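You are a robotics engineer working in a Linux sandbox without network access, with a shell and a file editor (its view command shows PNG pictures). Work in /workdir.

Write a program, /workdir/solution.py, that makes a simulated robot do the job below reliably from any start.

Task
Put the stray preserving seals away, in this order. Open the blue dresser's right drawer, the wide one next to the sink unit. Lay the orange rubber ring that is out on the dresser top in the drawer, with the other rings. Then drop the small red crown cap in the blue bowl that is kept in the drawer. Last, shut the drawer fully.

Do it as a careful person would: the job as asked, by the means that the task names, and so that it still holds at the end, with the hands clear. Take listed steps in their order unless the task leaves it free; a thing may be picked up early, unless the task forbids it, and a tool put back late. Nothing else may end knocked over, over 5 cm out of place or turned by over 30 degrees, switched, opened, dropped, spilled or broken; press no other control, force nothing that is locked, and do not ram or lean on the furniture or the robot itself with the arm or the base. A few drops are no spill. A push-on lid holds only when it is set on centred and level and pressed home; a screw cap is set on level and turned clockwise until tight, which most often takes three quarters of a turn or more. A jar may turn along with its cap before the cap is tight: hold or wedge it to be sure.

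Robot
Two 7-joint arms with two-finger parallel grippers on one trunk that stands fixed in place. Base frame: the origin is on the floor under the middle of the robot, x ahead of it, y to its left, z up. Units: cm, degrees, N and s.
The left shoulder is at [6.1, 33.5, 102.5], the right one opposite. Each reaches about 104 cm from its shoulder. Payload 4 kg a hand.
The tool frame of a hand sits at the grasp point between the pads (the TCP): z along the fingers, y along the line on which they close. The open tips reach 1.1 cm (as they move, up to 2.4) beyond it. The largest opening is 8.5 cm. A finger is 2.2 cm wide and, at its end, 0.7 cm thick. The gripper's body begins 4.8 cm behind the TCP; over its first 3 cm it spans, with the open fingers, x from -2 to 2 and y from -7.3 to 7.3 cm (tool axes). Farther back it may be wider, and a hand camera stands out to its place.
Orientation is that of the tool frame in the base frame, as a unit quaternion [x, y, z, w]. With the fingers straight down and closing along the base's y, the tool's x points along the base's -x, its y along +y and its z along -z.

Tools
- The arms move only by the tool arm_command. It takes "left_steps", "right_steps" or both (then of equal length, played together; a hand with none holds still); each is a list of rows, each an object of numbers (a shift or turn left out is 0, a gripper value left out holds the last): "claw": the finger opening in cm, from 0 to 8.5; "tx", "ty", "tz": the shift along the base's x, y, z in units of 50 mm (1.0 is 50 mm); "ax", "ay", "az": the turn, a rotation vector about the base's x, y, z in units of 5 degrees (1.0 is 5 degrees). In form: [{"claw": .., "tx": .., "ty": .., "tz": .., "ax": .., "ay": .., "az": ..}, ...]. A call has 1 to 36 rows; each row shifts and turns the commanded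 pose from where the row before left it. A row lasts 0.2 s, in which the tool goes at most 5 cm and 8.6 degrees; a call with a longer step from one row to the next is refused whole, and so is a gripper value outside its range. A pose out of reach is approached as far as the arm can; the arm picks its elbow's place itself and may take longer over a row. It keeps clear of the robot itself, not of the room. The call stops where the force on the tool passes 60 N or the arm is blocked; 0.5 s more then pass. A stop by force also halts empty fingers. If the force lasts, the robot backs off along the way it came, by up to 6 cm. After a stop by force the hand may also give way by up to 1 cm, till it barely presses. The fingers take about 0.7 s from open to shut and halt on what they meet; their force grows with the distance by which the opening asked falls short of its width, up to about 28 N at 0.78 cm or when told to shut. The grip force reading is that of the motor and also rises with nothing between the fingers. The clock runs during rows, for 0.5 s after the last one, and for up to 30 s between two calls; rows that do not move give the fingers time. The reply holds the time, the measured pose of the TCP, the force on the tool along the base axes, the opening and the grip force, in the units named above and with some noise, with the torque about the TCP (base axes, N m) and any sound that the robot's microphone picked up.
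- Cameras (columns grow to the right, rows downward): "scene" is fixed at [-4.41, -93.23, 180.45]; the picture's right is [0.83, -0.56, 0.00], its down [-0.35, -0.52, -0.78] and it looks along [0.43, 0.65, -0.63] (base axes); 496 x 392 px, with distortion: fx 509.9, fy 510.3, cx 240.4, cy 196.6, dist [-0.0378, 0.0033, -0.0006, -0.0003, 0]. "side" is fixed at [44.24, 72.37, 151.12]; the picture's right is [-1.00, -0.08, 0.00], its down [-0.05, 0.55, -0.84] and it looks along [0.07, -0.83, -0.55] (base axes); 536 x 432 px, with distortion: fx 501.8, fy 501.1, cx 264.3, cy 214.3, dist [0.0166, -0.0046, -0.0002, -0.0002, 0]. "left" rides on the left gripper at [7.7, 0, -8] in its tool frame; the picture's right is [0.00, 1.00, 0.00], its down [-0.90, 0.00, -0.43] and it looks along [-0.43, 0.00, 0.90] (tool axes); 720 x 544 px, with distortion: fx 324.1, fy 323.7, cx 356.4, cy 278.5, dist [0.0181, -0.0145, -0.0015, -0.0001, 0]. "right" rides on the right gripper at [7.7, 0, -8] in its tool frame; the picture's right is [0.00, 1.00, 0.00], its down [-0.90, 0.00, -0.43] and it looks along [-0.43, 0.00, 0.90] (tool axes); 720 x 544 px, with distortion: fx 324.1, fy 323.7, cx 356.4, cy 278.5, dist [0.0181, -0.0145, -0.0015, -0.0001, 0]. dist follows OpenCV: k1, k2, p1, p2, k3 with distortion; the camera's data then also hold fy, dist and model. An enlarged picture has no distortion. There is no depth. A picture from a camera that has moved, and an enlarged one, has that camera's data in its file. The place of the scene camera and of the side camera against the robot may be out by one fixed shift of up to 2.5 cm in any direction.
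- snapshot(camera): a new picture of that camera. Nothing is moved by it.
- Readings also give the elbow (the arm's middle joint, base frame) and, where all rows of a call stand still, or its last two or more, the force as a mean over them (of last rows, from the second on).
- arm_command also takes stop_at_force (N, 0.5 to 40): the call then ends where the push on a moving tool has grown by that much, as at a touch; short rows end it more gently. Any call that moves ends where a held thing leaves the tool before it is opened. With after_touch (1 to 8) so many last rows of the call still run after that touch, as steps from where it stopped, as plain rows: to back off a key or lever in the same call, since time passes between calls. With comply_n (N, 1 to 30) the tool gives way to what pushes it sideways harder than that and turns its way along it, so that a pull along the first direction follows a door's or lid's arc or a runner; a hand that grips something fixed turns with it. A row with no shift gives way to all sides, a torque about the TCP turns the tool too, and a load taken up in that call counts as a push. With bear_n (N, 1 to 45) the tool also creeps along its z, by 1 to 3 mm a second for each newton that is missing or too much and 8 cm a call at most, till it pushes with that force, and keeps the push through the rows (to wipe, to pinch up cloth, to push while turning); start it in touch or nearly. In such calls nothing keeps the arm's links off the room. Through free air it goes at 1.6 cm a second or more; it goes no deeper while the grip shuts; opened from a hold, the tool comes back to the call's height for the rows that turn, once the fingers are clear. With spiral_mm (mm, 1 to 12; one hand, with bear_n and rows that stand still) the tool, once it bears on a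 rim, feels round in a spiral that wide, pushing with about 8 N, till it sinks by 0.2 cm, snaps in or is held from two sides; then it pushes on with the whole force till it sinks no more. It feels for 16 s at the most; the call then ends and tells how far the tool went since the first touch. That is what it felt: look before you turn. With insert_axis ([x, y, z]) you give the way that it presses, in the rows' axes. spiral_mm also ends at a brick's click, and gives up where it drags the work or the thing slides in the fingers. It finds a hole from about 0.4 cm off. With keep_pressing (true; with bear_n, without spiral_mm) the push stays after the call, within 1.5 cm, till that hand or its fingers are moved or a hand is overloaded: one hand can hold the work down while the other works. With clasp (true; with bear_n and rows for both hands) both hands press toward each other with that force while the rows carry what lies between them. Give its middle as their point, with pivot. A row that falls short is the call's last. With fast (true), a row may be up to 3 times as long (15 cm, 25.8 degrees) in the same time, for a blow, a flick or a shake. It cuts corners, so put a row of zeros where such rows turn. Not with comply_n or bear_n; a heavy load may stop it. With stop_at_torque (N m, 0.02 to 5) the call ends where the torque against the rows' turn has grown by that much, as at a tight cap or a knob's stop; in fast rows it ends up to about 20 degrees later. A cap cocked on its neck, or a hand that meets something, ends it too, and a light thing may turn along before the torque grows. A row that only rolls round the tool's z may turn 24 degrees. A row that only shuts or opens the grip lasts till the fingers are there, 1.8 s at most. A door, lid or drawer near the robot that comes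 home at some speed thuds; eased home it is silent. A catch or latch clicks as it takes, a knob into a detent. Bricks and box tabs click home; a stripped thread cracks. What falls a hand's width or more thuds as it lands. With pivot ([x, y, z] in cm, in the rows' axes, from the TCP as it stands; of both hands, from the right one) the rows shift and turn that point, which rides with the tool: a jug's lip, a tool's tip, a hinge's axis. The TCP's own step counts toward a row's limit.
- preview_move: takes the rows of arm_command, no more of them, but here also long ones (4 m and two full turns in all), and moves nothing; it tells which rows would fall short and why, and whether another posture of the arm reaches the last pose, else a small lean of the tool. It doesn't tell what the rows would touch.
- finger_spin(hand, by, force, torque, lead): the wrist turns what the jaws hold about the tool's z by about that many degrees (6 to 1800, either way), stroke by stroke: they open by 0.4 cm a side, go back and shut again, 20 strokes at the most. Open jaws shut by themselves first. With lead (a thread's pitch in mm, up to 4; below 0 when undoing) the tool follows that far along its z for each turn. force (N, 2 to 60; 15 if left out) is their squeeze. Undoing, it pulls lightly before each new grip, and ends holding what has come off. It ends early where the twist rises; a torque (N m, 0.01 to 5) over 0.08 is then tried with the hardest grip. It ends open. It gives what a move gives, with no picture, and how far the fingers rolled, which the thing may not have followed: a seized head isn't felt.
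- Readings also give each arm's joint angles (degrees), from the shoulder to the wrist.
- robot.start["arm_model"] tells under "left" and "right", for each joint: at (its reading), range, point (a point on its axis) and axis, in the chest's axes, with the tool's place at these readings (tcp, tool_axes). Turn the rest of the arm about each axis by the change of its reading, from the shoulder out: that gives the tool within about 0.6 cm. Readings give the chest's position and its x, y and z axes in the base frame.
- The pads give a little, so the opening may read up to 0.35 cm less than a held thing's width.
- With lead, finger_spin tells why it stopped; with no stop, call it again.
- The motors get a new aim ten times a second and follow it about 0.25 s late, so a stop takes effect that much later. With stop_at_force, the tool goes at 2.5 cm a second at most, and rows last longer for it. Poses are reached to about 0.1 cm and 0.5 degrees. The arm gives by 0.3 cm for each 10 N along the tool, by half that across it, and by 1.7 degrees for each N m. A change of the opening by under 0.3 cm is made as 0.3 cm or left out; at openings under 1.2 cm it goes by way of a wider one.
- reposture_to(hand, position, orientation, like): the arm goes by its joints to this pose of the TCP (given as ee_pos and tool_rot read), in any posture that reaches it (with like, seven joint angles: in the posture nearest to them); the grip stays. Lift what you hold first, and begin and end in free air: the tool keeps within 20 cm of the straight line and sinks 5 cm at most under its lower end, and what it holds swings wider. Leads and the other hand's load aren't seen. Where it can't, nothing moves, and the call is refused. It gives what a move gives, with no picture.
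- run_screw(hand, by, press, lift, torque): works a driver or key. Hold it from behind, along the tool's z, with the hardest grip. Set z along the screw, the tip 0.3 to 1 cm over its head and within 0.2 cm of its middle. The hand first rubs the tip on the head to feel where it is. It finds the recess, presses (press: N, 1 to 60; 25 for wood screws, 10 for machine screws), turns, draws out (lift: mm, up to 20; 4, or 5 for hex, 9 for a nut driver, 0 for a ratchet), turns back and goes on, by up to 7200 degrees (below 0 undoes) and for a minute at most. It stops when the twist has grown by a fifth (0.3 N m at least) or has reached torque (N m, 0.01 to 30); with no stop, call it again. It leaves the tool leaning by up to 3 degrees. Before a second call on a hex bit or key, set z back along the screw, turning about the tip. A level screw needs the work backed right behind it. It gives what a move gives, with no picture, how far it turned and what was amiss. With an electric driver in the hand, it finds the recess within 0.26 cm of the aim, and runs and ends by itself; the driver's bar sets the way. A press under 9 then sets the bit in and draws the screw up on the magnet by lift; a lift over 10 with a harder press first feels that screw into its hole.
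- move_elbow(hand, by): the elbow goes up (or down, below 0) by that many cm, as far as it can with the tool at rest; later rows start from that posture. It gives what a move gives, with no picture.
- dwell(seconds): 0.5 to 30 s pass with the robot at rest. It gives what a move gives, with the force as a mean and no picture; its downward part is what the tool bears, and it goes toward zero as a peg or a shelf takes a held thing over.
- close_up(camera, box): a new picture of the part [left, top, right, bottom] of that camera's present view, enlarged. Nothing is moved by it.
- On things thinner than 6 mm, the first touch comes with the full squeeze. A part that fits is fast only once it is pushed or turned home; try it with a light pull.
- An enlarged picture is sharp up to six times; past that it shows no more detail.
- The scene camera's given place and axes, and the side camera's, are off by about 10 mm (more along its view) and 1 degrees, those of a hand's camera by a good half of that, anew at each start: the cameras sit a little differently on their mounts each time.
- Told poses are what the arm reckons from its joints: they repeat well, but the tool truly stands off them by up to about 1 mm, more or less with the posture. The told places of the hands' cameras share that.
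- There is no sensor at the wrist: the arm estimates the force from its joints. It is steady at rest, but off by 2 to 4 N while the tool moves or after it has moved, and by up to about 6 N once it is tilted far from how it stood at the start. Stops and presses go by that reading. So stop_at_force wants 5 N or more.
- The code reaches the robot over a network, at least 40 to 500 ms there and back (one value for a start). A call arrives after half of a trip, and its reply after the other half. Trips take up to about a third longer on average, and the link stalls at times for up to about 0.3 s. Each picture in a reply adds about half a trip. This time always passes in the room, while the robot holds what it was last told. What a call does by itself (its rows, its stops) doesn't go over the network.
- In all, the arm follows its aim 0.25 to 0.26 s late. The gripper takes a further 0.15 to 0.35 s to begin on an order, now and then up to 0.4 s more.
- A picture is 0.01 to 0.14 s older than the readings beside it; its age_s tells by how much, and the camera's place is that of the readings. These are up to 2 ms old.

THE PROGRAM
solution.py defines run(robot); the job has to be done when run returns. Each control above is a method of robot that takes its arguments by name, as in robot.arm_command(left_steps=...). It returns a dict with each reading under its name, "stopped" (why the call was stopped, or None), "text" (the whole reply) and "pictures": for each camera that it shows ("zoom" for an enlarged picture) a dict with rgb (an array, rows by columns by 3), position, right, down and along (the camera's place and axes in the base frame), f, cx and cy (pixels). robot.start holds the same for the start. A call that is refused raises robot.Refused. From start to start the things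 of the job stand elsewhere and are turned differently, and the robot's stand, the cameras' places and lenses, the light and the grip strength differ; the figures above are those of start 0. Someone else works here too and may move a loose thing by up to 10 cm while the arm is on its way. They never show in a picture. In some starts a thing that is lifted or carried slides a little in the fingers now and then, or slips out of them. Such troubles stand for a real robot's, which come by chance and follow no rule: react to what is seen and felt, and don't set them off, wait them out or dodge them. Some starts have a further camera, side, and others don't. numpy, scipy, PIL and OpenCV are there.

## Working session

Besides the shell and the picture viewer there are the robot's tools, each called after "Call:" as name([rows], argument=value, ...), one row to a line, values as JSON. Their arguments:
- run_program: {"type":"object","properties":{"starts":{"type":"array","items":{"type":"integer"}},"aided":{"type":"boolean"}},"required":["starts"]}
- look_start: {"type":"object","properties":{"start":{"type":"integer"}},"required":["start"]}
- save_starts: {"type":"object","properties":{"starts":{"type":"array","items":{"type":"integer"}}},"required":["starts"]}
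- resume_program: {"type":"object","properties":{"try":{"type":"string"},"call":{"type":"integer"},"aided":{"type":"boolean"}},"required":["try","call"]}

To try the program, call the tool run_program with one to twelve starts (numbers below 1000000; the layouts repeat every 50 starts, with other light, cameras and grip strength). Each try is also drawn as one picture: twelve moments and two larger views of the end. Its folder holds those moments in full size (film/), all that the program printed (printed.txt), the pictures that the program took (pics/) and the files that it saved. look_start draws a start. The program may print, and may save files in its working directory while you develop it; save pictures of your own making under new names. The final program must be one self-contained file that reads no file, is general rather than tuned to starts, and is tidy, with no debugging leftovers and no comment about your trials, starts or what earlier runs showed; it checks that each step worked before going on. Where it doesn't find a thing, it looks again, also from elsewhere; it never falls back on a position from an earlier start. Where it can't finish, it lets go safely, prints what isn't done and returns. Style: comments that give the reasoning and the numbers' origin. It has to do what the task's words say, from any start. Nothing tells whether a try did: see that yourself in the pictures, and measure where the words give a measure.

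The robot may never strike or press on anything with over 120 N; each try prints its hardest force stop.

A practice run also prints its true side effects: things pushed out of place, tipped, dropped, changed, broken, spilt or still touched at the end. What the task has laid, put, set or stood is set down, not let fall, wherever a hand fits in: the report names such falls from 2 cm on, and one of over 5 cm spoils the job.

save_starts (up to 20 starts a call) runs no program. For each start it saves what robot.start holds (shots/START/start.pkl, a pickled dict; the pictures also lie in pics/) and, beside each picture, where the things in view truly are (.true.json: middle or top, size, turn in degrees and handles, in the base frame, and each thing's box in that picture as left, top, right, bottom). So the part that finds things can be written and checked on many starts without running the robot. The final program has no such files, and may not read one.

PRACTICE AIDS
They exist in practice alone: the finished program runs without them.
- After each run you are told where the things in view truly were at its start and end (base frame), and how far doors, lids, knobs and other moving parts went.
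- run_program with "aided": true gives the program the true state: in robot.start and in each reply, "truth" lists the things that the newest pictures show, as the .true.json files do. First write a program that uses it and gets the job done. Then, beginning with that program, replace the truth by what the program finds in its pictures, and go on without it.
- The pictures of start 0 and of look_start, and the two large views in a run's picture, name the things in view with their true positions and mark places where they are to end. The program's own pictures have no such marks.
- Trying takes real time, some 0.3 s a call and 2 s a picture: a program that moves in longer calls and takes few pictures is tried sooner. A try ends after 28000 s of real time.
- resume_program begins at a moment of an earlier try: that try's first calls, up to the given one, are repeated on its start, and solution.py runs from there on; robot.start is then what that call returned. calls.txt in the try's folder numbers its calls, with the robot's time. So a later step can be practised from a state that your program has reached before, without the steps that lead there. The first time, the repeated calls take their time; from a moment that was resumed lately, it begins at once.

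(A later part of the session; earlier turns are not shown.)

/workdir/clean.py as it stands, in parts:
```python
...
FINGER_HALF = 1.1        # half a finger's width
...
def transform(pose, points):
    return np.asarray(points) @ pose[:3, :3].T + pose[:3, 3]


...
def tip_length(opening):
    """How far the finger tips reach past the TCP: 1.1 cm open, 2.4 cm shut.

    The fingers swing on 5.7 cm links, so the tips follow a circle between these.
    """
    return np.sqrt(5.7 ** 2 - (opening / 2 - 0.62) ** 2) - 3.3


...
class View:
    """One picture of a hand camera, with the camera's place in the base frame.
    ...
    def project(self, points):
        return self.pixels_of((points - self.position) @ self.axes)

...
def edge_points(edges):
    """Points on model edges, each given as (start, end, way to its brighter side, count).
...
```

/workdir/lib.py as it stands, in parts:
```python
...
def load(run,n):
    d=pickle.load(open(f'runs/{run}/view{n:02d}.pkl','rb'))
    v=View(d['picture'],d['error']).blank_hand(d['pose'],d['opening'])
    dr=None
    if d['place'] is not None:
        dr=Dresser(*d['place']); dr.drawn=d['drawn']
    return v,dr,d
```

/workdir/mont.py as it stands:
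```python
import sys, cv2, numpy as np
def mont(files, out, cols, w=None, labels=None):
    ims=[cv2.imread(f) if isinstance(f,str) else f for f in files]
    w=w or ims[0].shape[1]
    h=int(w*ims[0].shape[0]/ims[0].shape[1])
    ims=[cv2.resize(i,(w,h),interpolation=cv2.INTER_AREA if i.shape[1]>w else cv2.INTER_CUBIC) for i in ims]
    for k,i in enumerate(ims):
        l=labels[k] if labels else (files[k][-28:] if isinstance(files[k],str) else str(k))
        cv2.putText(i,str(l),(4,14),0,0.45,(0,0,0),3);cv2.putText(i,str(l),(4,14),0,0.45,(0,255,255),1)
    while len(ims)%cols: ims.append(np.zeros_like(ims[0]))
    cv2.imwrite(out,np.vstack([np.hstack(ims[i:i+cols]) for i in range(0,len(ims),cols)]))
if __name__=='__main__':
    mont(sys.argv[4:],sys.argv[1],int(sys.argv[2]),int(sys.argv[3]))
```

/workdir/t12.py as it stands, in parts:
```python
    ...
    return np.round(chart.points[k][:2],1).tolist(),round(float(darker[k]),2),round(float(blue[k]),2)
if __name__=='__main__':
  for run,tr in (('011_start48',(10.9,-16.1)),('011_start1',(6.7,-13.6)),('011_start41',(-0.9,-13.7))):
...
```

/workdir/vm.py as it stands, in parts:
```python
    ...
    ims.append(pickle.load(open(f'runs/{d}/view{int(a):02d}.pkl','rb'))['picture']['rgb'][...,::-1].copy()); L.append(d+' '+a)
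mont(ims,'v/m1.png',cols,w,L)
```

Call:
run_program(starts=[130,131,132,133,134,135,136,137,138,139,140,143])

```text
start 130: the program ran to its end; ended at 283 s after 149 calls; force stops 0; side effects: none; picture: runs/016_start130/film.png
truly, at the start (base frame, cm): dresser right drawer middle [84.5, -4.2, 75.0], slid to 0.0 (shut 0.0, open 32.2); rubber jar ring middle [95.2, 10.0, 89.3], turned -47.0 degrees; red crown cap middle [81.4, 10.0, 89.3], turned 83.0 degrees
truly, at the end (base frame, cm): dresser right drawer middle [84.5, -4.2, 75.0], slid to -0.0 (shut 0.0, open 32.2); rubber jar ring middle [82.0, 13.1, 73.9], turned -46.0 degrees; red crown cap middle [98.2, -18.3, 74.3], turned 81.0 degrees
truly, parts that move: dresser right drawer slides from 0 (shut) to 322 (open) mm: 0 at the start, 0 to 309.6 on the way, -0 at the end; dresser right door turns from 0 (shut) to 95 (open) degrees: 0 at the start, 0 to 0 on the way, -0 at the end; dresser upper right door turns from 0 (shut) to 95 (open) degrees: 0 at the start, 0 to 0 on the way, 0 at the end; descaler spray trigger turns from 0 (shut) to 22 (open) degrees: -0 at the start, -0 to -0 on the way, -0 at the end; dresser left drawer slides from 0 (shut) to 322 (open) mm: 0 at the start, 0 to 0 on the way, 0 at the end; glass cleaner trigger turns from 0 (shut) to 22 (open) degrees: -0 at the start, -0 to -0 on the way, -0 at the end; sink drawer slides from 0 (shut) to 334 (open) mm: 0 at the start, 0 to 0 on the way, 0 at the end
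Trouble: the cap slipped out of the fingers.
Done: the ring and the cap are put away and the drawer is shut.

start 131: the program ran to its end; ended at 251 s after 139 calls; force stops 0; side effects: none; picture: runs/016_start131/film.png
truly, at the start (base frame, cm): dresser right drawer middle [79.5, 0.8, 75.0], slid to 0.0 (shut 0.0, open 32.2); rubber jar ring middle [83.2, 24.2, 89.3], turned -53.0 degrees; red crown cap middle [82.1, 8.6, 89.3], turned 5.0 degrees
truly, at the end (base frame, cm): dresser right drawer middle [79.5, 0.8, 75.0], slid to -0.0 (shut 0.0, open 32.2); rubber jar ring middle [87.0, -6.2, 73.9], turned -58.0 degrees; red crown cap middle [100.5, -14.7, 74.3], turned 13.0 degrees
truly, parts that move: dresser right drawer slides from 0 (shut) to 322 (open) mm: 0 at the start, 0 to 307.7 on the way, -0 at the end; descaler spray trigger turns from 0 (shut) to 22 (open) degrees: -0 at the start, -0 to -0 on the way, -0 at the end; dresser right door turns from 0 (shut) to 95 (open) degrees: 0 at the start, 0 to 0 on the way, -0 at the end; pegs drawer slides from 0 (shut) to 130 (open) mm: 0 at the start, 0 to 0 on the way, 0 at the end; labels drawer slides from 0 (shut) to 130 (open) mm: 0 at the start, 0 to 0 on the way, 0 at the end; dresser left drawer slides from 0 (shut) to 322 (open) mm: 0 at the start, 0 to 0 on the way, 0 at the end; glass cleaner trigger turns from 0 (shut) to 22 (open) degrees: -0 at the start, -0 to -0 on the way, -0 at the end; sink drawer slides from 0 (shut) to 334 (open) mm: 0 at the start, 0 to 0 on the way, 0 at the end
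Done: the ring and the cap are put away and the drawer is shut.

start 132: the program ran to its end; ended at 258 s after 135 calls; force stops 0; side effects: none; picture: runs/016_start132/film.png
truly, at the start (base frame, cm): dresser right drawer middle [79.5, 0.8, 75.0], slid to 0.0 (shut 0.0, open 32.2); rubber jar ring middle [74.7, 31.0, 89.3], turned -123.0 degrees; red crown cap middle [78.6, 13.7, 89.3], turned -152.0 degrees
truly, at the end (base frame, cm): dresser right drawer middle [79.5, 0.8, 75.0], slid to -0.0 (shut 0.0, open 32.2); rubber jar ring middle [76.9, 18.5, 73.9], turned -112.0 degrees; red crown cap middle [90.9, -13.9, 74.3], turned -153.0 degrees
truly, parts that move: dresser right drawer slides from 0 (shut) to 322 (open) mm: 0 at the start, 0 to 309.2 on the way, -0 at the end; dresser right door turns from 0 (shut) to 95 (open) degrees: 0 at the start, 0 to 0 on the way, -0 at the end; descaler spray trigger turns from 0 (shut) to 22 (open) degrees: -0 at the start, -0 to -0 on the way, -0 at the end; glass cleaner trigger turns from 0 (shut) to 22 (open) degrees: -0 at the start, -0 to -0 on the way, -0 at the end; dresser left drawer slides from 0 (shut) to 322 (open) mm: 0 at the start, 0 to 0 on the way, 0 at the end; labels drawer slides from 0 (shut) to 130 (open) mm: 0 at the start, 0 to 0 on the way, 0 at the end; clips drawer slides from 0 (shut) to 130 (open) mm: 0 at the start, 0 to 0 on the way, 0 at the end; pegs drawer slides from 0 (shut) to 130 (open) mm: 0 at the start, 0 to 0 on the way, 0 at the end
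Trouble: the cap no longer lies where it was seen.
Trouble: the cap slipped out of the fingers.
Done: the ring and the cap are put away and the drawer is shut.

start 133: the program ran to its end; ended at 257 s after 115 calls; force stops 0; side effects: none; picture: runs/016_start133/film.png
truly, at the start (base frame, cm): dresser right drawer middle [89.5, -9.1, 75.0], slid to 0.0 (shut 0.0, open 32.2); rubber jar ring middle [81.8, 25.1, 89.3], turned -102.0 degrees; red crown cap middle [79.6, -4.3, 89.3], turned -112.0 degrees
truly, at the end (base frame, cm): dresser right drawer middle [89.5, -9.1, 75.0], slid to 0.0 (shut 0.0, open 32.2); rubber jar ring middle [86.4, 7.4, 73.9], turned -63.0 degrees; red crown cap middle [106.9, -22.3, 74.3], turned -119.0 degrees
truly, parts that move: dresser right drawer slides from 0 (shut) to 322 (open) mm: 0 at the start, 0 to 307.5 on the way, 0 at the end; dresser right door turns from 0 (shut) to 95 (open) degrees: 0 at the start, 0 to 0 on the way, -0 at the end; dresser upper right door turns from 0 (shut) to 95 (open) degrees: 0 at the start, 0 to 0 on the way, 0 at the end; glass cleaner trigger turns from 0 (shut) to 22 (open) degrees: -0 at the start, -0 to -0 on the way, -0 at the end; descaler spray trigger turns from 0 (shut) to 22 (open) degrees: -0 at the start, -0 to -0 on the way, -0 at the end; pegs drawer slides from 0 (shut) to 130 (open) mm: 0 at the start, 0 to 0 on the way, 0 at the end; dresser left drawer slides from 0 (shut) to 322 (open) mm: 0 at the start, 0 to 0 on the way, 0 at the end; labels drawer slides from 0 (shut) to 130 (open) mm: 0 at the start, 0 to 0 on the way, 0 at the end
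Done: the ring and the cap are put away and the drawer is shut.

start 134: the program ran to its end; ended at 237 s after 104 calls; force stops 0; side effects: none; picture: runs/016_start134/film.png
truly, at the start (base frame, cm): dresser right drawer middle [79.5, -9.1, 75.0], slid to 0.0 (shut 0.0, open 32.2); rubber jar ring middle [76.0, 5.5, 89.3], turned 15.0 degrees; red crown cap middle [90.2, 1.4, 89.3], turned -15.0 degrees
truly, at the end (base frame, cm): dresser right drawer middle [79.5, -9.1, 75.0], slid to -0.0 (shut 0.0, open 32.2); rubber jar ring middle [76.9, 8.0, 73.9], turned 15.0 degrees; red crown cap middle [92.1, -26.6, 74.3], turned -40.0 degrees
truly, parts that move: dresser right drawer slides from 0 (shut) to 322 (open) mm: 0 at the start, 0 to 308.5 on the way, -0 at the end; descaler spray trigger turns from 0 (shut) to 22 (open) degrees: -0 at the start, -0 to -0 on the way, -0 at the end; dresser right door turns from 0 (shut) to 95 (open) degrees: 0 at the start, 0 to 0 on the way, -0 at the end; glass cleaner trigger turns from 0 (shut) to 22 (open) degrees: -0 at the start, -0 to -0 on the way, -0 at the end; dresser upper left door turns from 0 (shut) to 95 (open) degrees: 0 at the start, 0 to 0 on the way, 0 at the end; dresser upper right door turns from 0 (shut) to 95 (open) degrees: 0 at the start, 0 to 0 on the way, 0 at the end; sink drawer slides from 0 (shut) to 334 (open) mm: 0 at the start, 0 to 0 on the way, 0 at the end; bike cleaner trigger turns from 0 (shut) to 22 (open) degrees: -0 at the start, -0 to -0 on the way, -0 at the end
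Done: the ring and the cap are put away and the drawer is shut.

start 135: the program ran to its end; ended at 249 s after 120 calls; force stops 0; side effects: none; picture: runs/016_start135/film.png
truly, at the start (base frame, cm): dresser right drawer middle [74.5, -4.1, 75.0], slid to 0.0 (shut 0.0, open 32.2); rubber jar ring middle [77.8, 13.6, 89.3], turned 6.0 degrees; red crown cap middle [68.0, 7.1, 89.3], turned -7.0 degrees; descaler spray middle [80.0, 35.6, 100.0], turned 180.0 degrees; descaler spray trigger middle [80.0, 38.7, 106.2], turned to -0.0 degrees (shut 0.0, open 22.0)
truly, at the end (base frame, cm): dresser right drawer middle [74.5, -4.1, 75.0], slid to -0.0 (shut 0.0, open 32.2); rubber jar ring middle [71.9, 13.5, 73.9], turned 14.0 degrees; red crown cap middle [87.2, -18.0, 74.3], turned -39.0 degrees
truly, parts that move: dresser right drawer slides from 0 (shut) to 322 (open) mm: 0 at the start, 0 to 308.1 on the way, -0 at the end; descaler spray trigger turns from 0 (shut) to 22 (open) degrees: -0 at the start, -0 to -0 on the way, -0 at the end; glass cleaner trigger turns from 0 (shut) to 22 (open) degrees: -0 at the start, -0 to -0 on the way, -0 at the end; dresser right door turns from 0 (shut) to 95 (open) degrees: 0 at the start, 0 to 0 on the way, -0 at the end; pegs drawer slides from 0 (shut) to 130 (open) mm: 0 at the start, 0 to 0 on the way, 0 at the end; labels drawer slides from 0 (shut) to 130 (open) mm: 0 at the start, 0 to 0 on the way, 0 at the end; dresser left drawer slides from 0 (shut) to 322 (open) mm: 0 at the start, 0 to 0 on the way, 0 at the end; sink drawer slides from 0 (shut) to 334 (open) mm: 0 at the start, 0 to 0 on the way, 0 at the end
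Done: the ring and the cap are put away and the drawer is shut.

start 136: the program ran to its end; ended at 261 s after 128 calls; force stops 0; side effects: none; picture: runs/016_start136/film.png
truly, at the start (base frame, cm): dresser right drawer middle [89.5, 0.9, 75.0], slid to 0.0 (shut 0.0, open 32.2); rubber jar ring middle [96.8, 10.5, 89.3], turned 47.0 degrees; red crown cap middle [79.4, 0.9, 89.3], turned 167.0 degrees
truly, at the end (base frame, cm): dresser right drawer middle [89.5, 0.9, 75.0], slid to -0.0 (shut 0.0, open 32.2); rubber jar ring middle [97.4, -6.6, 73.9], turned 46.0 degrees; red crown cap middle [103.9, -16.0, 74.3], turned 171.0 degrees
truly, parts that move: dresser right drawer slides from 0 (shut) to 322 (open) mm: 0 at the start, 0 to 310.4 on the way, -0 at the end; dresser right door turns from 0 (shut) to 95 (open) degrees: 0 at the start, 0 to 0 on the way, -0 at the end; glass cleaner trigger turns from 0 (shut) to 22 (open) degrees: -0 at the start, -0 to -0 on the way, -0 at the end; dresser upper right door turns from 0 (shut) to 95 (open) degrees: 0 at the start, 0 to 0 on the way, 0 at the end; descaler spray trigger turns from 0 (shut) to 22 (open) degrees: -0 at the start, -0 to -0 on the way, -0 at the end; sink drawer slides from 0 (shut) to 334 (open) mm: 0 at the start, 0 to 0 on the way, 0 at the end; bike cleaner trigger turns from 0 (shut) to 22 (open) degrees: -0 at the start, -0 to -0 on the way, -0 at the end
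Trouble: the dresser was not seen.
Done: the ring and the cap are put away and the drawer is shut.

start 137: the program ran to its end; ended at 395 s after 191 calls; force stops 0; side effects: none; picture: runs/016_start137/film.png
truly, at the start (base frame, cm): dresser right drawer middle [74.5, 15.8, 75.0], slid to 0.0 (shut 0.0, open 32.2); rubber jar ring middle [84.5, 36.5, 89.3], turned 165.0 degrees; red crown cap middle [87.5, 19.9, 89.3], turned -63.0 degrees; descaler spray trigger middle [80.0, 58.7, 106.2], turned to -0.0 degrees (shut 0.0, open 22.0); descaler spray middle [80.0, 55.6, 100.0], turned 180.0 degrees; sponge middle [68.6, 67.0, 90.6]
truly, at the end (base frame, cm): dresser right drawer middle [43.7, 15.9, 75.0], slid to 30.87 (shut 0.0, open 32.2); rubber jar ring middle [51.5, 8.5, 73.9], turned 180.0 degrees; dresser right drawer top [50.4, 15.9, 73.6], turned -90.0 degrees; red crown cap middle [87.5, 19.9, 89.3], turned -63.0 degrees; kernel bowl middle [62.7, 2.7, 75.7], turned 15.0 degrees; steel pot lid middle [95.0, 2.5, 91.1], turned 180.0 degrees; rubber jar ring middle [63.4, 24.4, 73.9], turned 117.0 degrees; rubber jar ring middle [54.3, 18.4, 73.9], turned 128.0 degrees; rubber jar ring middle [56.7, 34.3, 73.9], turned 45.0 degrees; descaler spray middle [80.0, 55.6, 100.0], turned 180.0 degrees; glass cleaner trigger middle [84.9, -19.4, 101.6], turned to -0.0 degrees (shut 0.0, open 22.0); glass cleaner middle [87.9, -19.9, 96.1], turned -100.0 degrees; rubber jar ring middle [49.7, 28.2, 73.9], turned -169.0 degrees; descaler spray trigger middle [80.0, 58.7, 106.2], turned to -0.0 degrees (shut 0.0, open 22.0); rubber jar ring middle [42.2, 20.7, 73.9], turned -42.0 degrees
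truly, parts that move: dresser right drawer slides from 0 (shut) to 322 (open) mm: 0 at the start, 0 to 308.7 on the way, 308.7 at the end; descaler spray trigger turns from 0 (shut) to 22 (open) degrees: -0 at the start, -0 to -0 on the way, -0 at the end; glass cleaner trigger turns from 0 (shut) to 22 (open) degrees: -0 at the start, -0 to -0 on the way, -0 at the end; dresser left drawer slides from 0 (shut) to 322 (open) mm: 0 at the start, 0 to 0 on the way, 0 at the end; dresser right door turns from 0 (shut) to 95 (open) degrees: 0 at the start, 0 to 0 on the way, -0 at the end; dresser upper right door turns from 0 (shut) to 95 (open) degrees: 0 at the start, 0 to 0 on the way, 0 at the end; sink drawer slides from 0 (shut) to 334 (open) mm: 0 at the start, 0 to 0 on the way, 0 at the end
Trouble: the cap no longer lies where it was seen.
Trouble: the cap no longer lies where it was seen.
Trouble: the cap no longer lies where it was seen.
Trouble: the cap no longer lies where it was seen.
Trouble: the cap no longer lies where it was seen.
Trouble: the cap no longer lies where it was seen.
Trouble: the cap no longer lies where it was seen.
Trouble: the cap no longer lies where it was seen.
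Not done: drop the cap in the bowl, shut the drawer.

start 138: the program ran to its end; ended at 108 s after 55 calls; force stops 8, the hardest at 70 N; side effects: none; picture: runs/016_start138/film.png
truly, at the start (base frame, cm): dresser right drawer middle [84.5, 5.9, 75.0], slid to 0.0 (shut 0.0, open 32.2); rubber jar ring middle [93.1, 18.0, 89.3], turned -52.0 degrees; red crown cap middle [73.1, 14.9, 89.3], turned -161.0 degrees
truly, at the end (base frame, cm): dresser right drawer middle [84.5, 5.9, 75.0], slid to 0.0 (shut 0.0, open 32.2); rubber jar ring middle [93.1, 18.0, 89.3], turned -52.0 degrees; red crown cap middle [73.1, 14.9, 89.3], turned -161.0 degrees; dresser right door middle [70.3, 5.9, 40.2], turned to -0.0 degrees (shut 0.0, open 95.0)
truly, parts that move: dresser right drawer slides from 0 (shut) to 322 (open) mm: 0 at the start, 0 to 40.4 on the way, 0 at the end; dresser right door turns from 0 (shut) to 95 (open) degrees: 0 at the start, 0 to 0 on the way, -0 at the end; dresser left drawer slides from 0 (shut) to 322 (open) mm: 0 at the start, 0 to 0 on the way, 0 at the end
Trouble: the right hand fell 1.7 cm short (stopped in row 2 (right hand): the force on the tool passed its limit at 70 N (the readings are from after the stop); the commanded pose is now the measured one).
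Trouble: the right hand fell 1.7 cm short (stopped in row 2 (right hand): the force on the tool passed its limit at 69 N (the readings are from after the stop); the commanded pose is now the measured one).
Trouble: the right hand fell 1.6 cm short (stopped in row 2 (right hand): the force on the tool passed its limit at 67 N (the readings are from after the stop); the commanded pose is now the measured one).
Trouble in getting clear: the right hand fell 3.0 cm short (stopped in row 3 (right hand): the arm was blocked (hand on something outside); the commanded pose is now the measured one).
Trouble: the right hand fell 1.5 cm short (stopped in row 2 (right hand): the force on the tool passed its limit at 66 N (the readings are from after the stop); the commanded pose is now the measured one).
Trouble in getting clear: the right hand fell 3.1 cm short (stopped in row 6 (right hand): the arm was blocked (hand on something outside); the commanded pose is now the measured one).
Trouble: the right hand fell 1.7 cm short (stopped in row 2 (right hand): the force on the tool passed its limit at 66 N (the readings are from after the stop); the commanded pose is now the measured one).
Trouble: the right hand fell 1.5 cm short (stopped in row 2 (right hand): the force on the tool passed its limit at 70 N (the readings are from after the stop); the commanded pose is now the measured one).
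Trouble: the right hand fell 1.5 cm short (stopped in row 2 (right hand): the force on the tool passed its limit at 62 N (the readings are from after the stop); the commanded pose is now the measured one).
Trouble: the right hand fell 1.6 cm short (stopped in row 2 (right hand): the force on the tool passed its limit at 70 N (the readings are from after the stop); the commanded pose is now the measured one).
Not done: open the drawer, lay the ring in the drawer, drop the cap in the bowl, shut the drawer.

start 139: the program ran to its end; ended at 275 s after 136 calls; force stops 0; side effects: none; picture: runs/016_start139/film.png
truly, at the start (base frame, cm): dresser right drawer middle [74.5, -4.2, 75.0], slid to 0.0 (shut 0.0, open 32.2); rubber jar ring middle [74.5, 15.7, 89.3], turned 173.0 degrees; red crown cap middle [87.1, -4.3, 89.3], turned 107.0 degrees
truly, at the end (base frame, cm): dresser right drawer middle [74.5, -4.2, 75.0], slid to -0.0 (shut 0.0, open 32.2); rubber jar ring middle [82.6, -11.6, 73.9], turned 137.0 degrees; red crown cap middle [93.8, -21.6, 74.3], turned 97.0 degrees; kernel bowl middle [93.0, -22.0, 75.7], turned 81.0 degrees
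truly, parts that move: dresser right drawer slides from 0 (shut) to 322 (open) mm: 0 at the start, 0 to 309 on the way, -0 at the end; dresser right door turns from 0 (shut) to 95 (open) degrees: 0 at the start, 0 to 0 on the way, -0 at the end; glass cleaner trigger turns from 0 (shut) to 22 (open) degrees: -0 at the start, -0 to -0 on the way, -0 at the end; descaler spray trigger turns from 0 (shut) to 22 (open) degrees: -0 at the start, -0 to -0 on the way, -0 at the end; dresser left drawer slides from 0 (shut) to 322 (open) mm: 0 at the start, 0 to 0 on the way, 0 at the end
Trouble: the cap slipped out of the fingers.
Done: the ring and the cap are put away and the drawer is shut.

start 140: the program ran to its end; ended at 269 s after 143 calls; force stops 0; side effects: none; picture: runs/016_start140/film.png
truly, at the start (base frame, cm): dresser right drawer middle [84.5, -4.2, 75.0], slid to 0.0 (shut 0.0, open 32.2); rubber jar ring middle [90.8, 0.1, 89.3], turned -137.0 degrees; red crown cap middle [81.6, 22.9, 89.3], turned 93.0 degrees
truly, at the end (base frame, cm): dresser right drawer middle [84.5, -4.2, 75.0], slid to -0.0 (shut 0.0, open 32.2); rubber jar ring middle [81.4, 12.3, 73.9], turned -106.0 degrees; red crown cap middle [99.0, -16.3, 74.3], turned 98.0 degrees
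truly, parts that move: dresser right drawer slides from 0 (shut) to 322 (open) mm: 0 at the start, 0 to 308 on the way, -0 at the end; dresser right door turns from 0 (shut) to 95 (open) degrees: 0 at the start, 0 to 0 on the way, -0 at the end; glass cleaner trigger turns from 0 (shut) to 22 (open) degrees: -0 at the start, -0 to -0 on the way, -0 at the end; descaler spray trigger turns from 0 (shut) to 22 (open) degrees: -0 at the start, -0 to -0 on the way, -0 at the end; dresser upper right door turns from 0 (shut) to 95 (open) degrees: 0 at the start, 0 to 0 on the way, 0 at the end; dresser left drawer slides from 0 (shut) to 322 (open) mm: 0 at the start, 0 to 0 on the way, 0 at the end; sink drawer slides from 0 (shut) to 334 (open) mm: 0 at the start, 0 to 0 on the way, 0 at the end; bike cleaner trigger turns from 0 (shut) to 22 (open) degrees: -0 at the start, -0 to -0 on the way, -0 at the end
Trouble: the cap slipped out of the fingers.
Done: the ring and the cap are put away and the drawer is shut.

start 143: the program ran to its end; ended at 235 s after 129 calls; force stops 0; side effects: none; picture: runs/016_start143/film.png
truly, at the start (base frame, cm): dresser right drawer middle [76.8, 21.5, 75.0], slid to 0.0 (shut 0.0, open 32.2); rubber jar ring middle [70.4, 46.1, 89.3], turned 116.0 degrees; red crown cap middle [65.2, 18.8, 89.3], turned -22.0 degrees; descaler spray trigger middle [50.4, 55.7, 106.2], turned to -0.0 degrees (shut 0.0, open 22.0); descaler spray middle [52.6, 53.5, 100.0], turned -135.0 degrees; sponge middle [36.5, 53.5, 90.6]
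truly, at the end (base frame, cm): dresser right drawer middle [76.8, 21.5, 75.0], slid to -0.0 (shut 0.0, open 32.2); rubber jar ring middle [63.2, 29.8, 73.9], turned 120.0 degrees; red crown cap middle [101.4, 21.1, 74.3], turned -24.0 degrees
truly, parts that move: dresser right drawer slides from 0 (shut) to 322 (open) mm: 0 at the start, 0 to 308.3 on the way, -0 at the end; descaler spray trigger turns from 0 (shut) to 22 (open) degrees: -0 at the start, -0 to -0 on the way, -0 at the end; dresser right door turns from 0 (shut) to 95 (open) degrees: 0 at the start, 0 to 0 on the way, -0 at the end; pegs drawer slides from 0 (shut) to 130 (open) mm: 0 at the start, 0 to 0 on the way, 0 at the end; labels drawer slides from 0 (shut) to 130 (open) mm: 0 at the start, 0 to 0 on the way, 0 at the end; clips drawer slides from 0 (shut) to 130 (open) mm: 0 at the start, 0 to 0 on the way, 0 at the end; dresser left drawer slides from 0 (shut) to 322 (open) mm: 0 at the start, 0 to 0 on the way, 0 at the end; dresser upper left door turns from 0 (shut) to 95 (open) degrees: 0 at the start, 0 to 0 on the way, 0 at the end
Done: the ring and the cap are put away and the drawer is shut.
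```

```bash
cd /workdir; cut -c1-330 runs/016_start138/log.txt | head -40; echo; grep -v "^  t" runs/016_start137/log.txt | cut -c1-200 | head -50
```

```text
VIEW 1 left
VIEW 2 right
DRESSER [72.69, 9.47, 0.12] {'left': [-0.19, -0.84, -0.17, -3.36, 0.33, 0.28], 'right': [1.17, -0.17, 0.59, -0.31, 0.04, 0.08]}
  t6 l tip [-34.39, 37.15, 112.04] F [0.7, -1.3, -0.2] o 8.52 0.0 q [93, -33, 74, 88, 32, 100, 126] links 10.9 hop err 1.3  
  t9 l tip [-43.91, 46.97, 113.09] F [-0.0, -0.6, 0.9] o 8.52 0.0 q [59, -23, 75, 89, 23, 96, 118] links 9.9 hop err 1.2  
  t11 l tip [-54.64, 52.65, 112.92] F [1.3, -1.3, -0.3] o 8.52 0.1 q [24, -14, 75, 91, 13, 92, 112] links 10.0 hop err 1.1  
  t13 r tip [-37.19, -21.81, 116.07] F [0.2, -0.1, -2.7] o 3.16 0.0 q [33, 7, -2, 74, 0, 99, 145] links 5.6   
  t15 r tip [-22.13, -21.39, 100.18] F [-1.6, 0.0, -2.0] o 3.16 0.1 q [46, 36, 3, 69, 28, 91, 135] links 13.2 hop err 2.4  
  t17 r tip [-12.23, -15.0, 87.19] F [-2.6, 0.3, -3.7] o 3.16 0.1 q [62, 65, 14, 65, 52, 81, 126] links 14.5 hop err 0.3  
  t20 r tip [-11.71, 0.01, 71.71] F [-3.2, 1.1, 0.0] o 3.16 0.0 q [76, 95, 22, 60, 77, 72, 117] links 5.7 hop err 1.3  
  t20 r tip [-11.63, -0.01, 71.9] F [-4.4, 0.4, 0.1] o 3.16 0.1 q [76, 95, 22, 61, 78, 72, 116] links 5.8   
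PLAN the drawer's rail right 2.21 best 2.21 (90, -15) (90, -15) [-14.0, 1.0, 72.0] [76, 95, 22, 61, 78, 72, 116] l2:114+0 r2:134+0
  t23 r tip [-3.44, 0.06, 71.74] F [-39.3, -8.8, 5.7] o 3.48 7.2 q [68, 99, 25, 48, 79, 68, 123] links 11.7   
  t24 r tip [-3.45, 0.14, 71.57] F [-9.1, -1.9, 0.6] o 3.36 0.0 q [68, 100, 25, 46, 79, 69, 124] links 11.4  stopped in row 2 (right hand): the force on the tool passed its limit at 70 N (the readings are from after the stop); the commanded pose is now the measured one 
Trouble: the right hand fell 1.7 cm short (stopped in row 2 (right hand): the force on the tool passed its limit at 70 N (the readings are from after the stop); the commanded pose is now the measured one).
  t26 r tip [-10.31, 0.1, 71.57] F [-2.9, 0.6, -2.7] o 3.64 0.1 q [75, 97, 23, 57, 77, 72, 118] links 6.6   
  t26 l tip [-54.61, 52.65, 112.93] F [1.1, -1.0, -0.5] o 8.52 0.1 q [24, -14, 76, 91, 13, 92, 112] links 10.1 hop err 0.6  
  t28 r tip [-10.27, 0.09, 71.6] F [-2.9, 0.5, -2.5] o 3.24 0.0 q [75, 97, 23, 57, 77, 72, 118] links 6.7   
  t29 r tip [-11.73, 0.05, 71.78] F [-2.9, 1.0, -0.2] o 3.24 0.1 q [77, 95, 22, 61, 77, 72, 117] links 5.8 hop err 0.2  
  t30 r tip [-11.62, -0.04, 71.8] F [-2.9, 1.1, -1.4] o 3.24 0.1 q [76, 95, 22, 61, 77, 71, 117] links 5.8   
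PLAN the drawer's rail right 1.16 best 1.16 (90, -15) (90, -15) [-14.0, 1.0, 72.0] [76, 95, 22, 61, 77, 71, 117] l2:1+0 r2:4+0
  t33 r tip [-3.44, 0.14, 71.73] F [-38.0, -8.9, 4.2] o 3.56 6.9 q [68, 99, 25, 47, 79, 69, 124] links 11.7   
  t34 r tip [-3.5, 0.15, 71.58] F [-9.2, -3.0, 1.1] o 3.64 0.1 q [68, 100, 25, 46, 79, 69, 124] links 11.3  stopped in row 2 (right hand): the force on the tool passed its limit at 69 N (the readings are from after the stop); the commanded pose is now the measured one 
Trouble: the right hand fell 1.7 cm short (stopped in row 2 (right hand): the force on the tool passed its limit at 69 N (the readings are from after the stop); the commanded pose is now the measured one).
  t36 r tip [-10.31, 0.24, 71.61] F [-2.9, -1.2, -1.7] o 3.72 0.2 q [75, 96, 23, 58, 77, 71, 118] links 6.8   
  t36 l tip [-54.63, 52.64, 112.91] F [0.2, -0.7, -0.5] o 8.52 0.1 q [24, -14, 76, 91, 13, 92, 112] links 10.1 hop err 0.6  
  t38 r tip [-10.24, 0.19, 71.57] F [-3.8, 0.1, -0.8] o 3.2 0.0 q [75, 96, 23, 58, 77, 71, 118] links 6.7   
  t40 r tip [-11.71, 0.06, 71.82] F [-1.8, 0.5, -2.3] o 3.2 0.0 q [77, 95, 23, 61, 77, 71, 116] links 5.7 hop err 0.3  
  t40 r tip [-11.65, -0.08, 71.83] F [-3.0, 1.0, -2.7] o 3.2 0.2 q [77, 95, 22, 62, 77, 71, 117] links 5.8   
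PLAN the drawer's rail right 1.64 best 1.64 (90, -15) (90, -15) [-14.0, 1.0, 72.0] [77, 95, 22, 62, 77, 71, 117] l2:1+0 r2:4+0
  t43 r tip [-3.42, 0.1, 71.66] F [-38.8, -8.7, 3.7] o 3.52 7.2 q [68, 99, 25, 47, 79, 69, 124] links 11.6   
  t44 r tip [-3.48, 0.1, 71.4] F [-9.0, -1.4, -1.5] o 4.72 2.8 q [68, 100, 25, 46, 78, 69, 124] links 11.3  stopped in row 2 (right hand): the force on the tool passed its limit at 67 N (the readings are from after the stop); the commanded pose is now the measured one 
Trouble: the right hand fell 1.6 cm short (stopped in row 2 (right hand): the force on the tool passed its limit at 67 N (the readings are from after the stop); the commanded pose is now the measured one).
  t46 r tip [-8.26, -0.05, 73.3] F [-0.2, -1.6, -19.7] o 4.12 8.7 q [74, 92, 24, 61, 78, 67, 120] links 9.3   
  t48 r tip [-8.33, -0.0, 73.21] F [-5.1, -0.6, -9.8] o 3.92 4.0 q [75, 93, 25, 62, 78, 66, 119] links 9.0  stopped in row 3 (right hand): the arm was blocked (hand on something outside); the commanded pose is now the measured one 
Trouble in getting clear: the right hand fell 3.0 cm short (stopped in row 3 (right hand): the arm was blocked (hand on something outside); the commanded pose is now the measured one).
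  t48 l tip [-54.6, 52.65, 112.92] F [1.6, -0.4, -0.5] o 8.52 0.0 q [24, -14, 76, 91, 13, 92, 112] links 10.1 hop err 0.6 stopped in row 3 (right hand): the arm was blocked (hand on something outside); the commanded pose is now the measured one 
  t51 r tip [-8.33, -0.04, 72.84] F [-6.4, 2.2, -14.5] o 3.2 7.5 q [75, 93, 25, 62, 78, 65, 118] links 9.0   
  t53 r tip [-9.84, 1.92, 69.94] F [-3.8, -0.8, -0.6] o 3.2 0.0 q [67, 94, 5, 64, 102, 78, 118] links 7.7 hop err 2.1  
  t55 r tip [-11.36, 7.0, 71.78] F [-4.2, 0.3, -1.2] o 3.2 0.0 q [58, 94, -14, 65, 125, 90, 116] links 7.0 hop err 4.4  

VIEW 1 left
VIEW 2 right
DRESSER [59.68, 15.78, 0.04] {'left': [-0.16, 0.27, 0.66, -0.26, 0.19, 0.2], 'right': [0.28, 0.1, 0.01, 0.17, 0.22, -0.42]}
PLAN the drawer's rail left 4.4 best 4.4 (90, -45) (90, -45) [-14.0, 23.0, 72.0] [-67, 92, -12, 106, -71, 73, -76] r2:93+0 l2:166+0
FEEL True [-0.95, 21.04, 71.79]
GRIP 1.2
RAIL [59.51, 15.78, 0.04]
PLAN the drawer's front right 4.49 best 4.49 (10, 0) (10, 0) [-28.0, -0.0, 89.0] [39, 57, -29, 49, 34, 74, 117] l3:166+42 r3:137+24
FEEL False [-4.05, 0.09, 81.12]
PLAN look at the drawer left 1.19 best 1.19 (28, 0) (28, 0) [-32.0, 0.0, 104.0] [-82, 16, -153, 126, 38, 64, -87] r2:129+0 l2:95+0
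VIEW 3 left
DRAWN 30.85 view 3
BOWL [2.77, -12.93, 74.3] view 3
SURVEY 30.78 5 bowl [2.77, -12.93, 74.3] [[-22.0, 13.8], [-19.0, 16.8], [-8.0, -7.2], [-22.5, 16.8], [-7.5, -10.2]]
PLAN look at the dresser top left 1.78 best 1.78 (52, 0) (52, 0) [-22.0, 5.0, 115.0] [-82, 26, -154, 125, 65, 72, -91] r2:1+0 l2:29+0
VIEW 4 left
FOUND the ring [24.75, 20.68, 89.0] view 4
PLAN the ring left 3.21 best 3.21 (40, -15) (40, -15) [0.0, 17.0, 95.0] [-38, 76, -97, 78, 97, 64, -30] r2:1+0 l3:121+19
VIEW 5 left
AIM [24.84, 20.7, 89.0] view 5
VIEW 6 left
AIM [24.87, 20.7, 89.0] view 6
FEEL True [24.53, 16.49, 89.68]
GRIP 0.6
VIEW 7 left
FEEL True [5.52, 15.82, 89.72]
VIEW 8 left
AIM [4.98, 20.12, 89.0] view 8
PLAN the ring left 2.49 best 2.49 (20, 15) (20, 15) [-9.0, -3.0, 88.0] [-46, 59, -91, 92, 76, 80, -63] r2:1+0 l2:40+0
VIEW 9 left
AIM [5.04, 20.1, 89.0] view 9
VIEW 10 left
AIM [5.02, 20.12, 89.0] view 10
FEEL True [4.67, 24.21, 89.37]
GRIP 0.6
VIEW 11 left
FEEL True [-8.61, -3.17, 73.98]
VIEW 12 left
AIM [-8.1, -7.3, 73.6] view 12
PLAN look at the dresser top left 2.04 best 2.04 (60, 15) (60, 15) [-22.0, -0.0, 108.0] [5, 16, -84, 128, 71, 90, -134] r2:1+0 l2:56+-0
VIEW 13 left
FOUND the cap [27.42, 4.1, 89.0] view 13
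PLAN the cap left 5.21 best 5.21 (50, 0) (58, 0) [-1.0, -13.0, 80.0] [-16, 59, -61, 82, 106, 48, -81] r2:1+0 l2:103+0
VIEW 14 left
Trouble: the cap no longer lies where it was seen.
PLAN look at the dresser top left 2.44 best 2.25 (60, 15) (60, 15) [-22.0, -0.0, 108.0] [8, 11, -76, 128, 70, 84, -132] r2:1+0 l2:102+-0
VIEW 15 left
FOUND the cap [27.16, 4.05, 89.0] view 15
PLAN the cap left 5.19 best 5.19 (50, 0) (45, 0) [-1.0, -13.0, 79.0] [-12, 54, -51, 83, 102, 42, -84] r2:1+0 l2:100+0
VIEW 16 left
```

View /workdir/runs/016_start138/film.png

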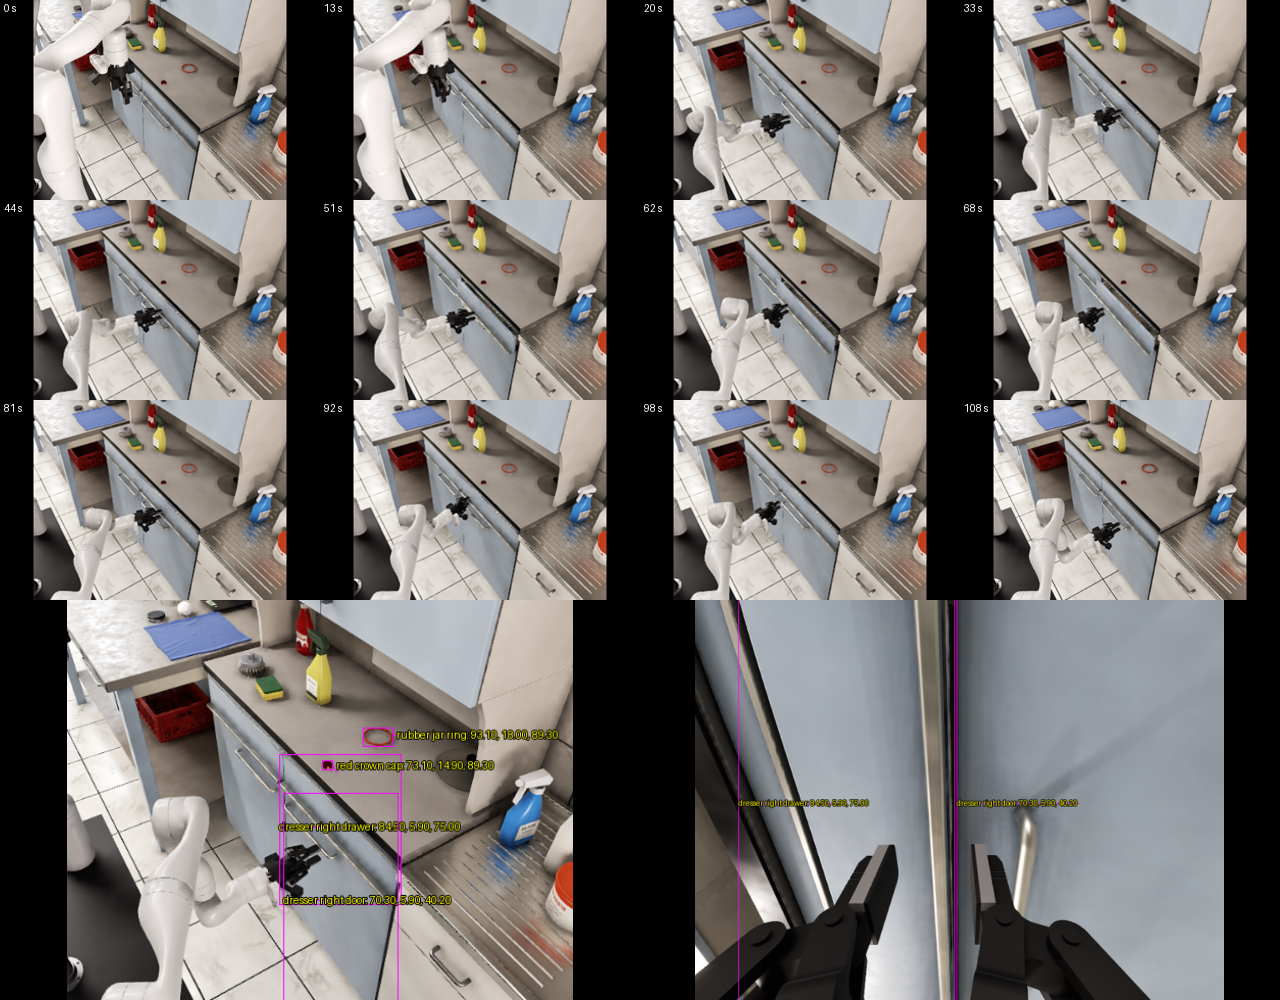

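```bash
cd /workdir; cat lib.py vm.py; cat > t13.py <<'E'
from lib import *
import sys
def overlay(run,n,out):
    D=pickle.load(open(f'runs/{run}/view{n:02d}.pkl','rb'))
    pic=D['picture']; pose=D['pose']; opening=D['opening']; tip=tip_length(opening)
    img=cv2.resize(np.asarray(pic['rgb'],np.uint8),None,fx=2,fy=2,interpolation=cv2.INTER_CUBIC)
    img=(255*(img/255.)**0.6).astype(np.uint8)
    v=View(pic,D['error'])
    for s in (-1,1):
        y, flank = s * opening / 2, s * (opening / 2 + 0.13)
        edges = [([FINGER_HALF, flank, -2.2], [FINGER_HALF, flank, 0.4], [1, 0, 0], 12),
                  ([-FINGER_HALF, y, -2.2], [-FINGER_HALF, y, 0.4], [-1, 0, 0], 12),
                  ([-0.5, y, tip], [0.5, y, tip], [0, 0, 1], 10),
                  ([FINGER_HALF, y + 0.25 * s, tip - 3.75],[FINGER_HALF, y + 0.55 * s, tip - 3.75], [0, 0, 1], 4)]
        for p in v.project(transform(pose,edge_points(edges)[:,0])):
            cv2.circle(img,tuple((2*p+0.5).astype(int)),1,(255,0,0),-1)
    return img
if __name__=='__main__':
    a=overlay('016_start138',1,0); b=overlay('016_start138',2,0)
    cv2.imwrite('v/m1.png',np.vstack([a,b[500:]])[...,::-1])
E
python t13.py
```

```text
import pickle, numpy as np, builtins
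G={}; exec(open('clean.py').read(),G); G['print']=builtins.print
globals().update({k:v for k,v in G.items() if not k.startswith('__') and k!='print'})
def load(run,n):
    d=pickle.load(open(f'runs/{run}/view{n:02d}.pkl','rb'))
    v=View(d['picture'],d['error']).blank_hand(d['pose'],d['opening'])
    dr=None
    if d['place'] is not None:
        dr=Dresser(*d['place']); dr.drawn=d['drawn']
    return v,dr,d
import sys,pickle,cv2
from mont import mont
cols=int(sys.argv[1]); w=int(sys.argv[2]); ims=[]; L=[]
for a in sys.argv[3:]:
    if not a.isdigit(): d=a; continue
    ims.append(pickle.load(open(f'runs/{d}/view{int(a):02d}.pkl','rb'))['picture']['rgb'][...,::-1].copy()); L.append(d+' '+a)
mont(ims,'v/m1.png',cols,w,L)
```

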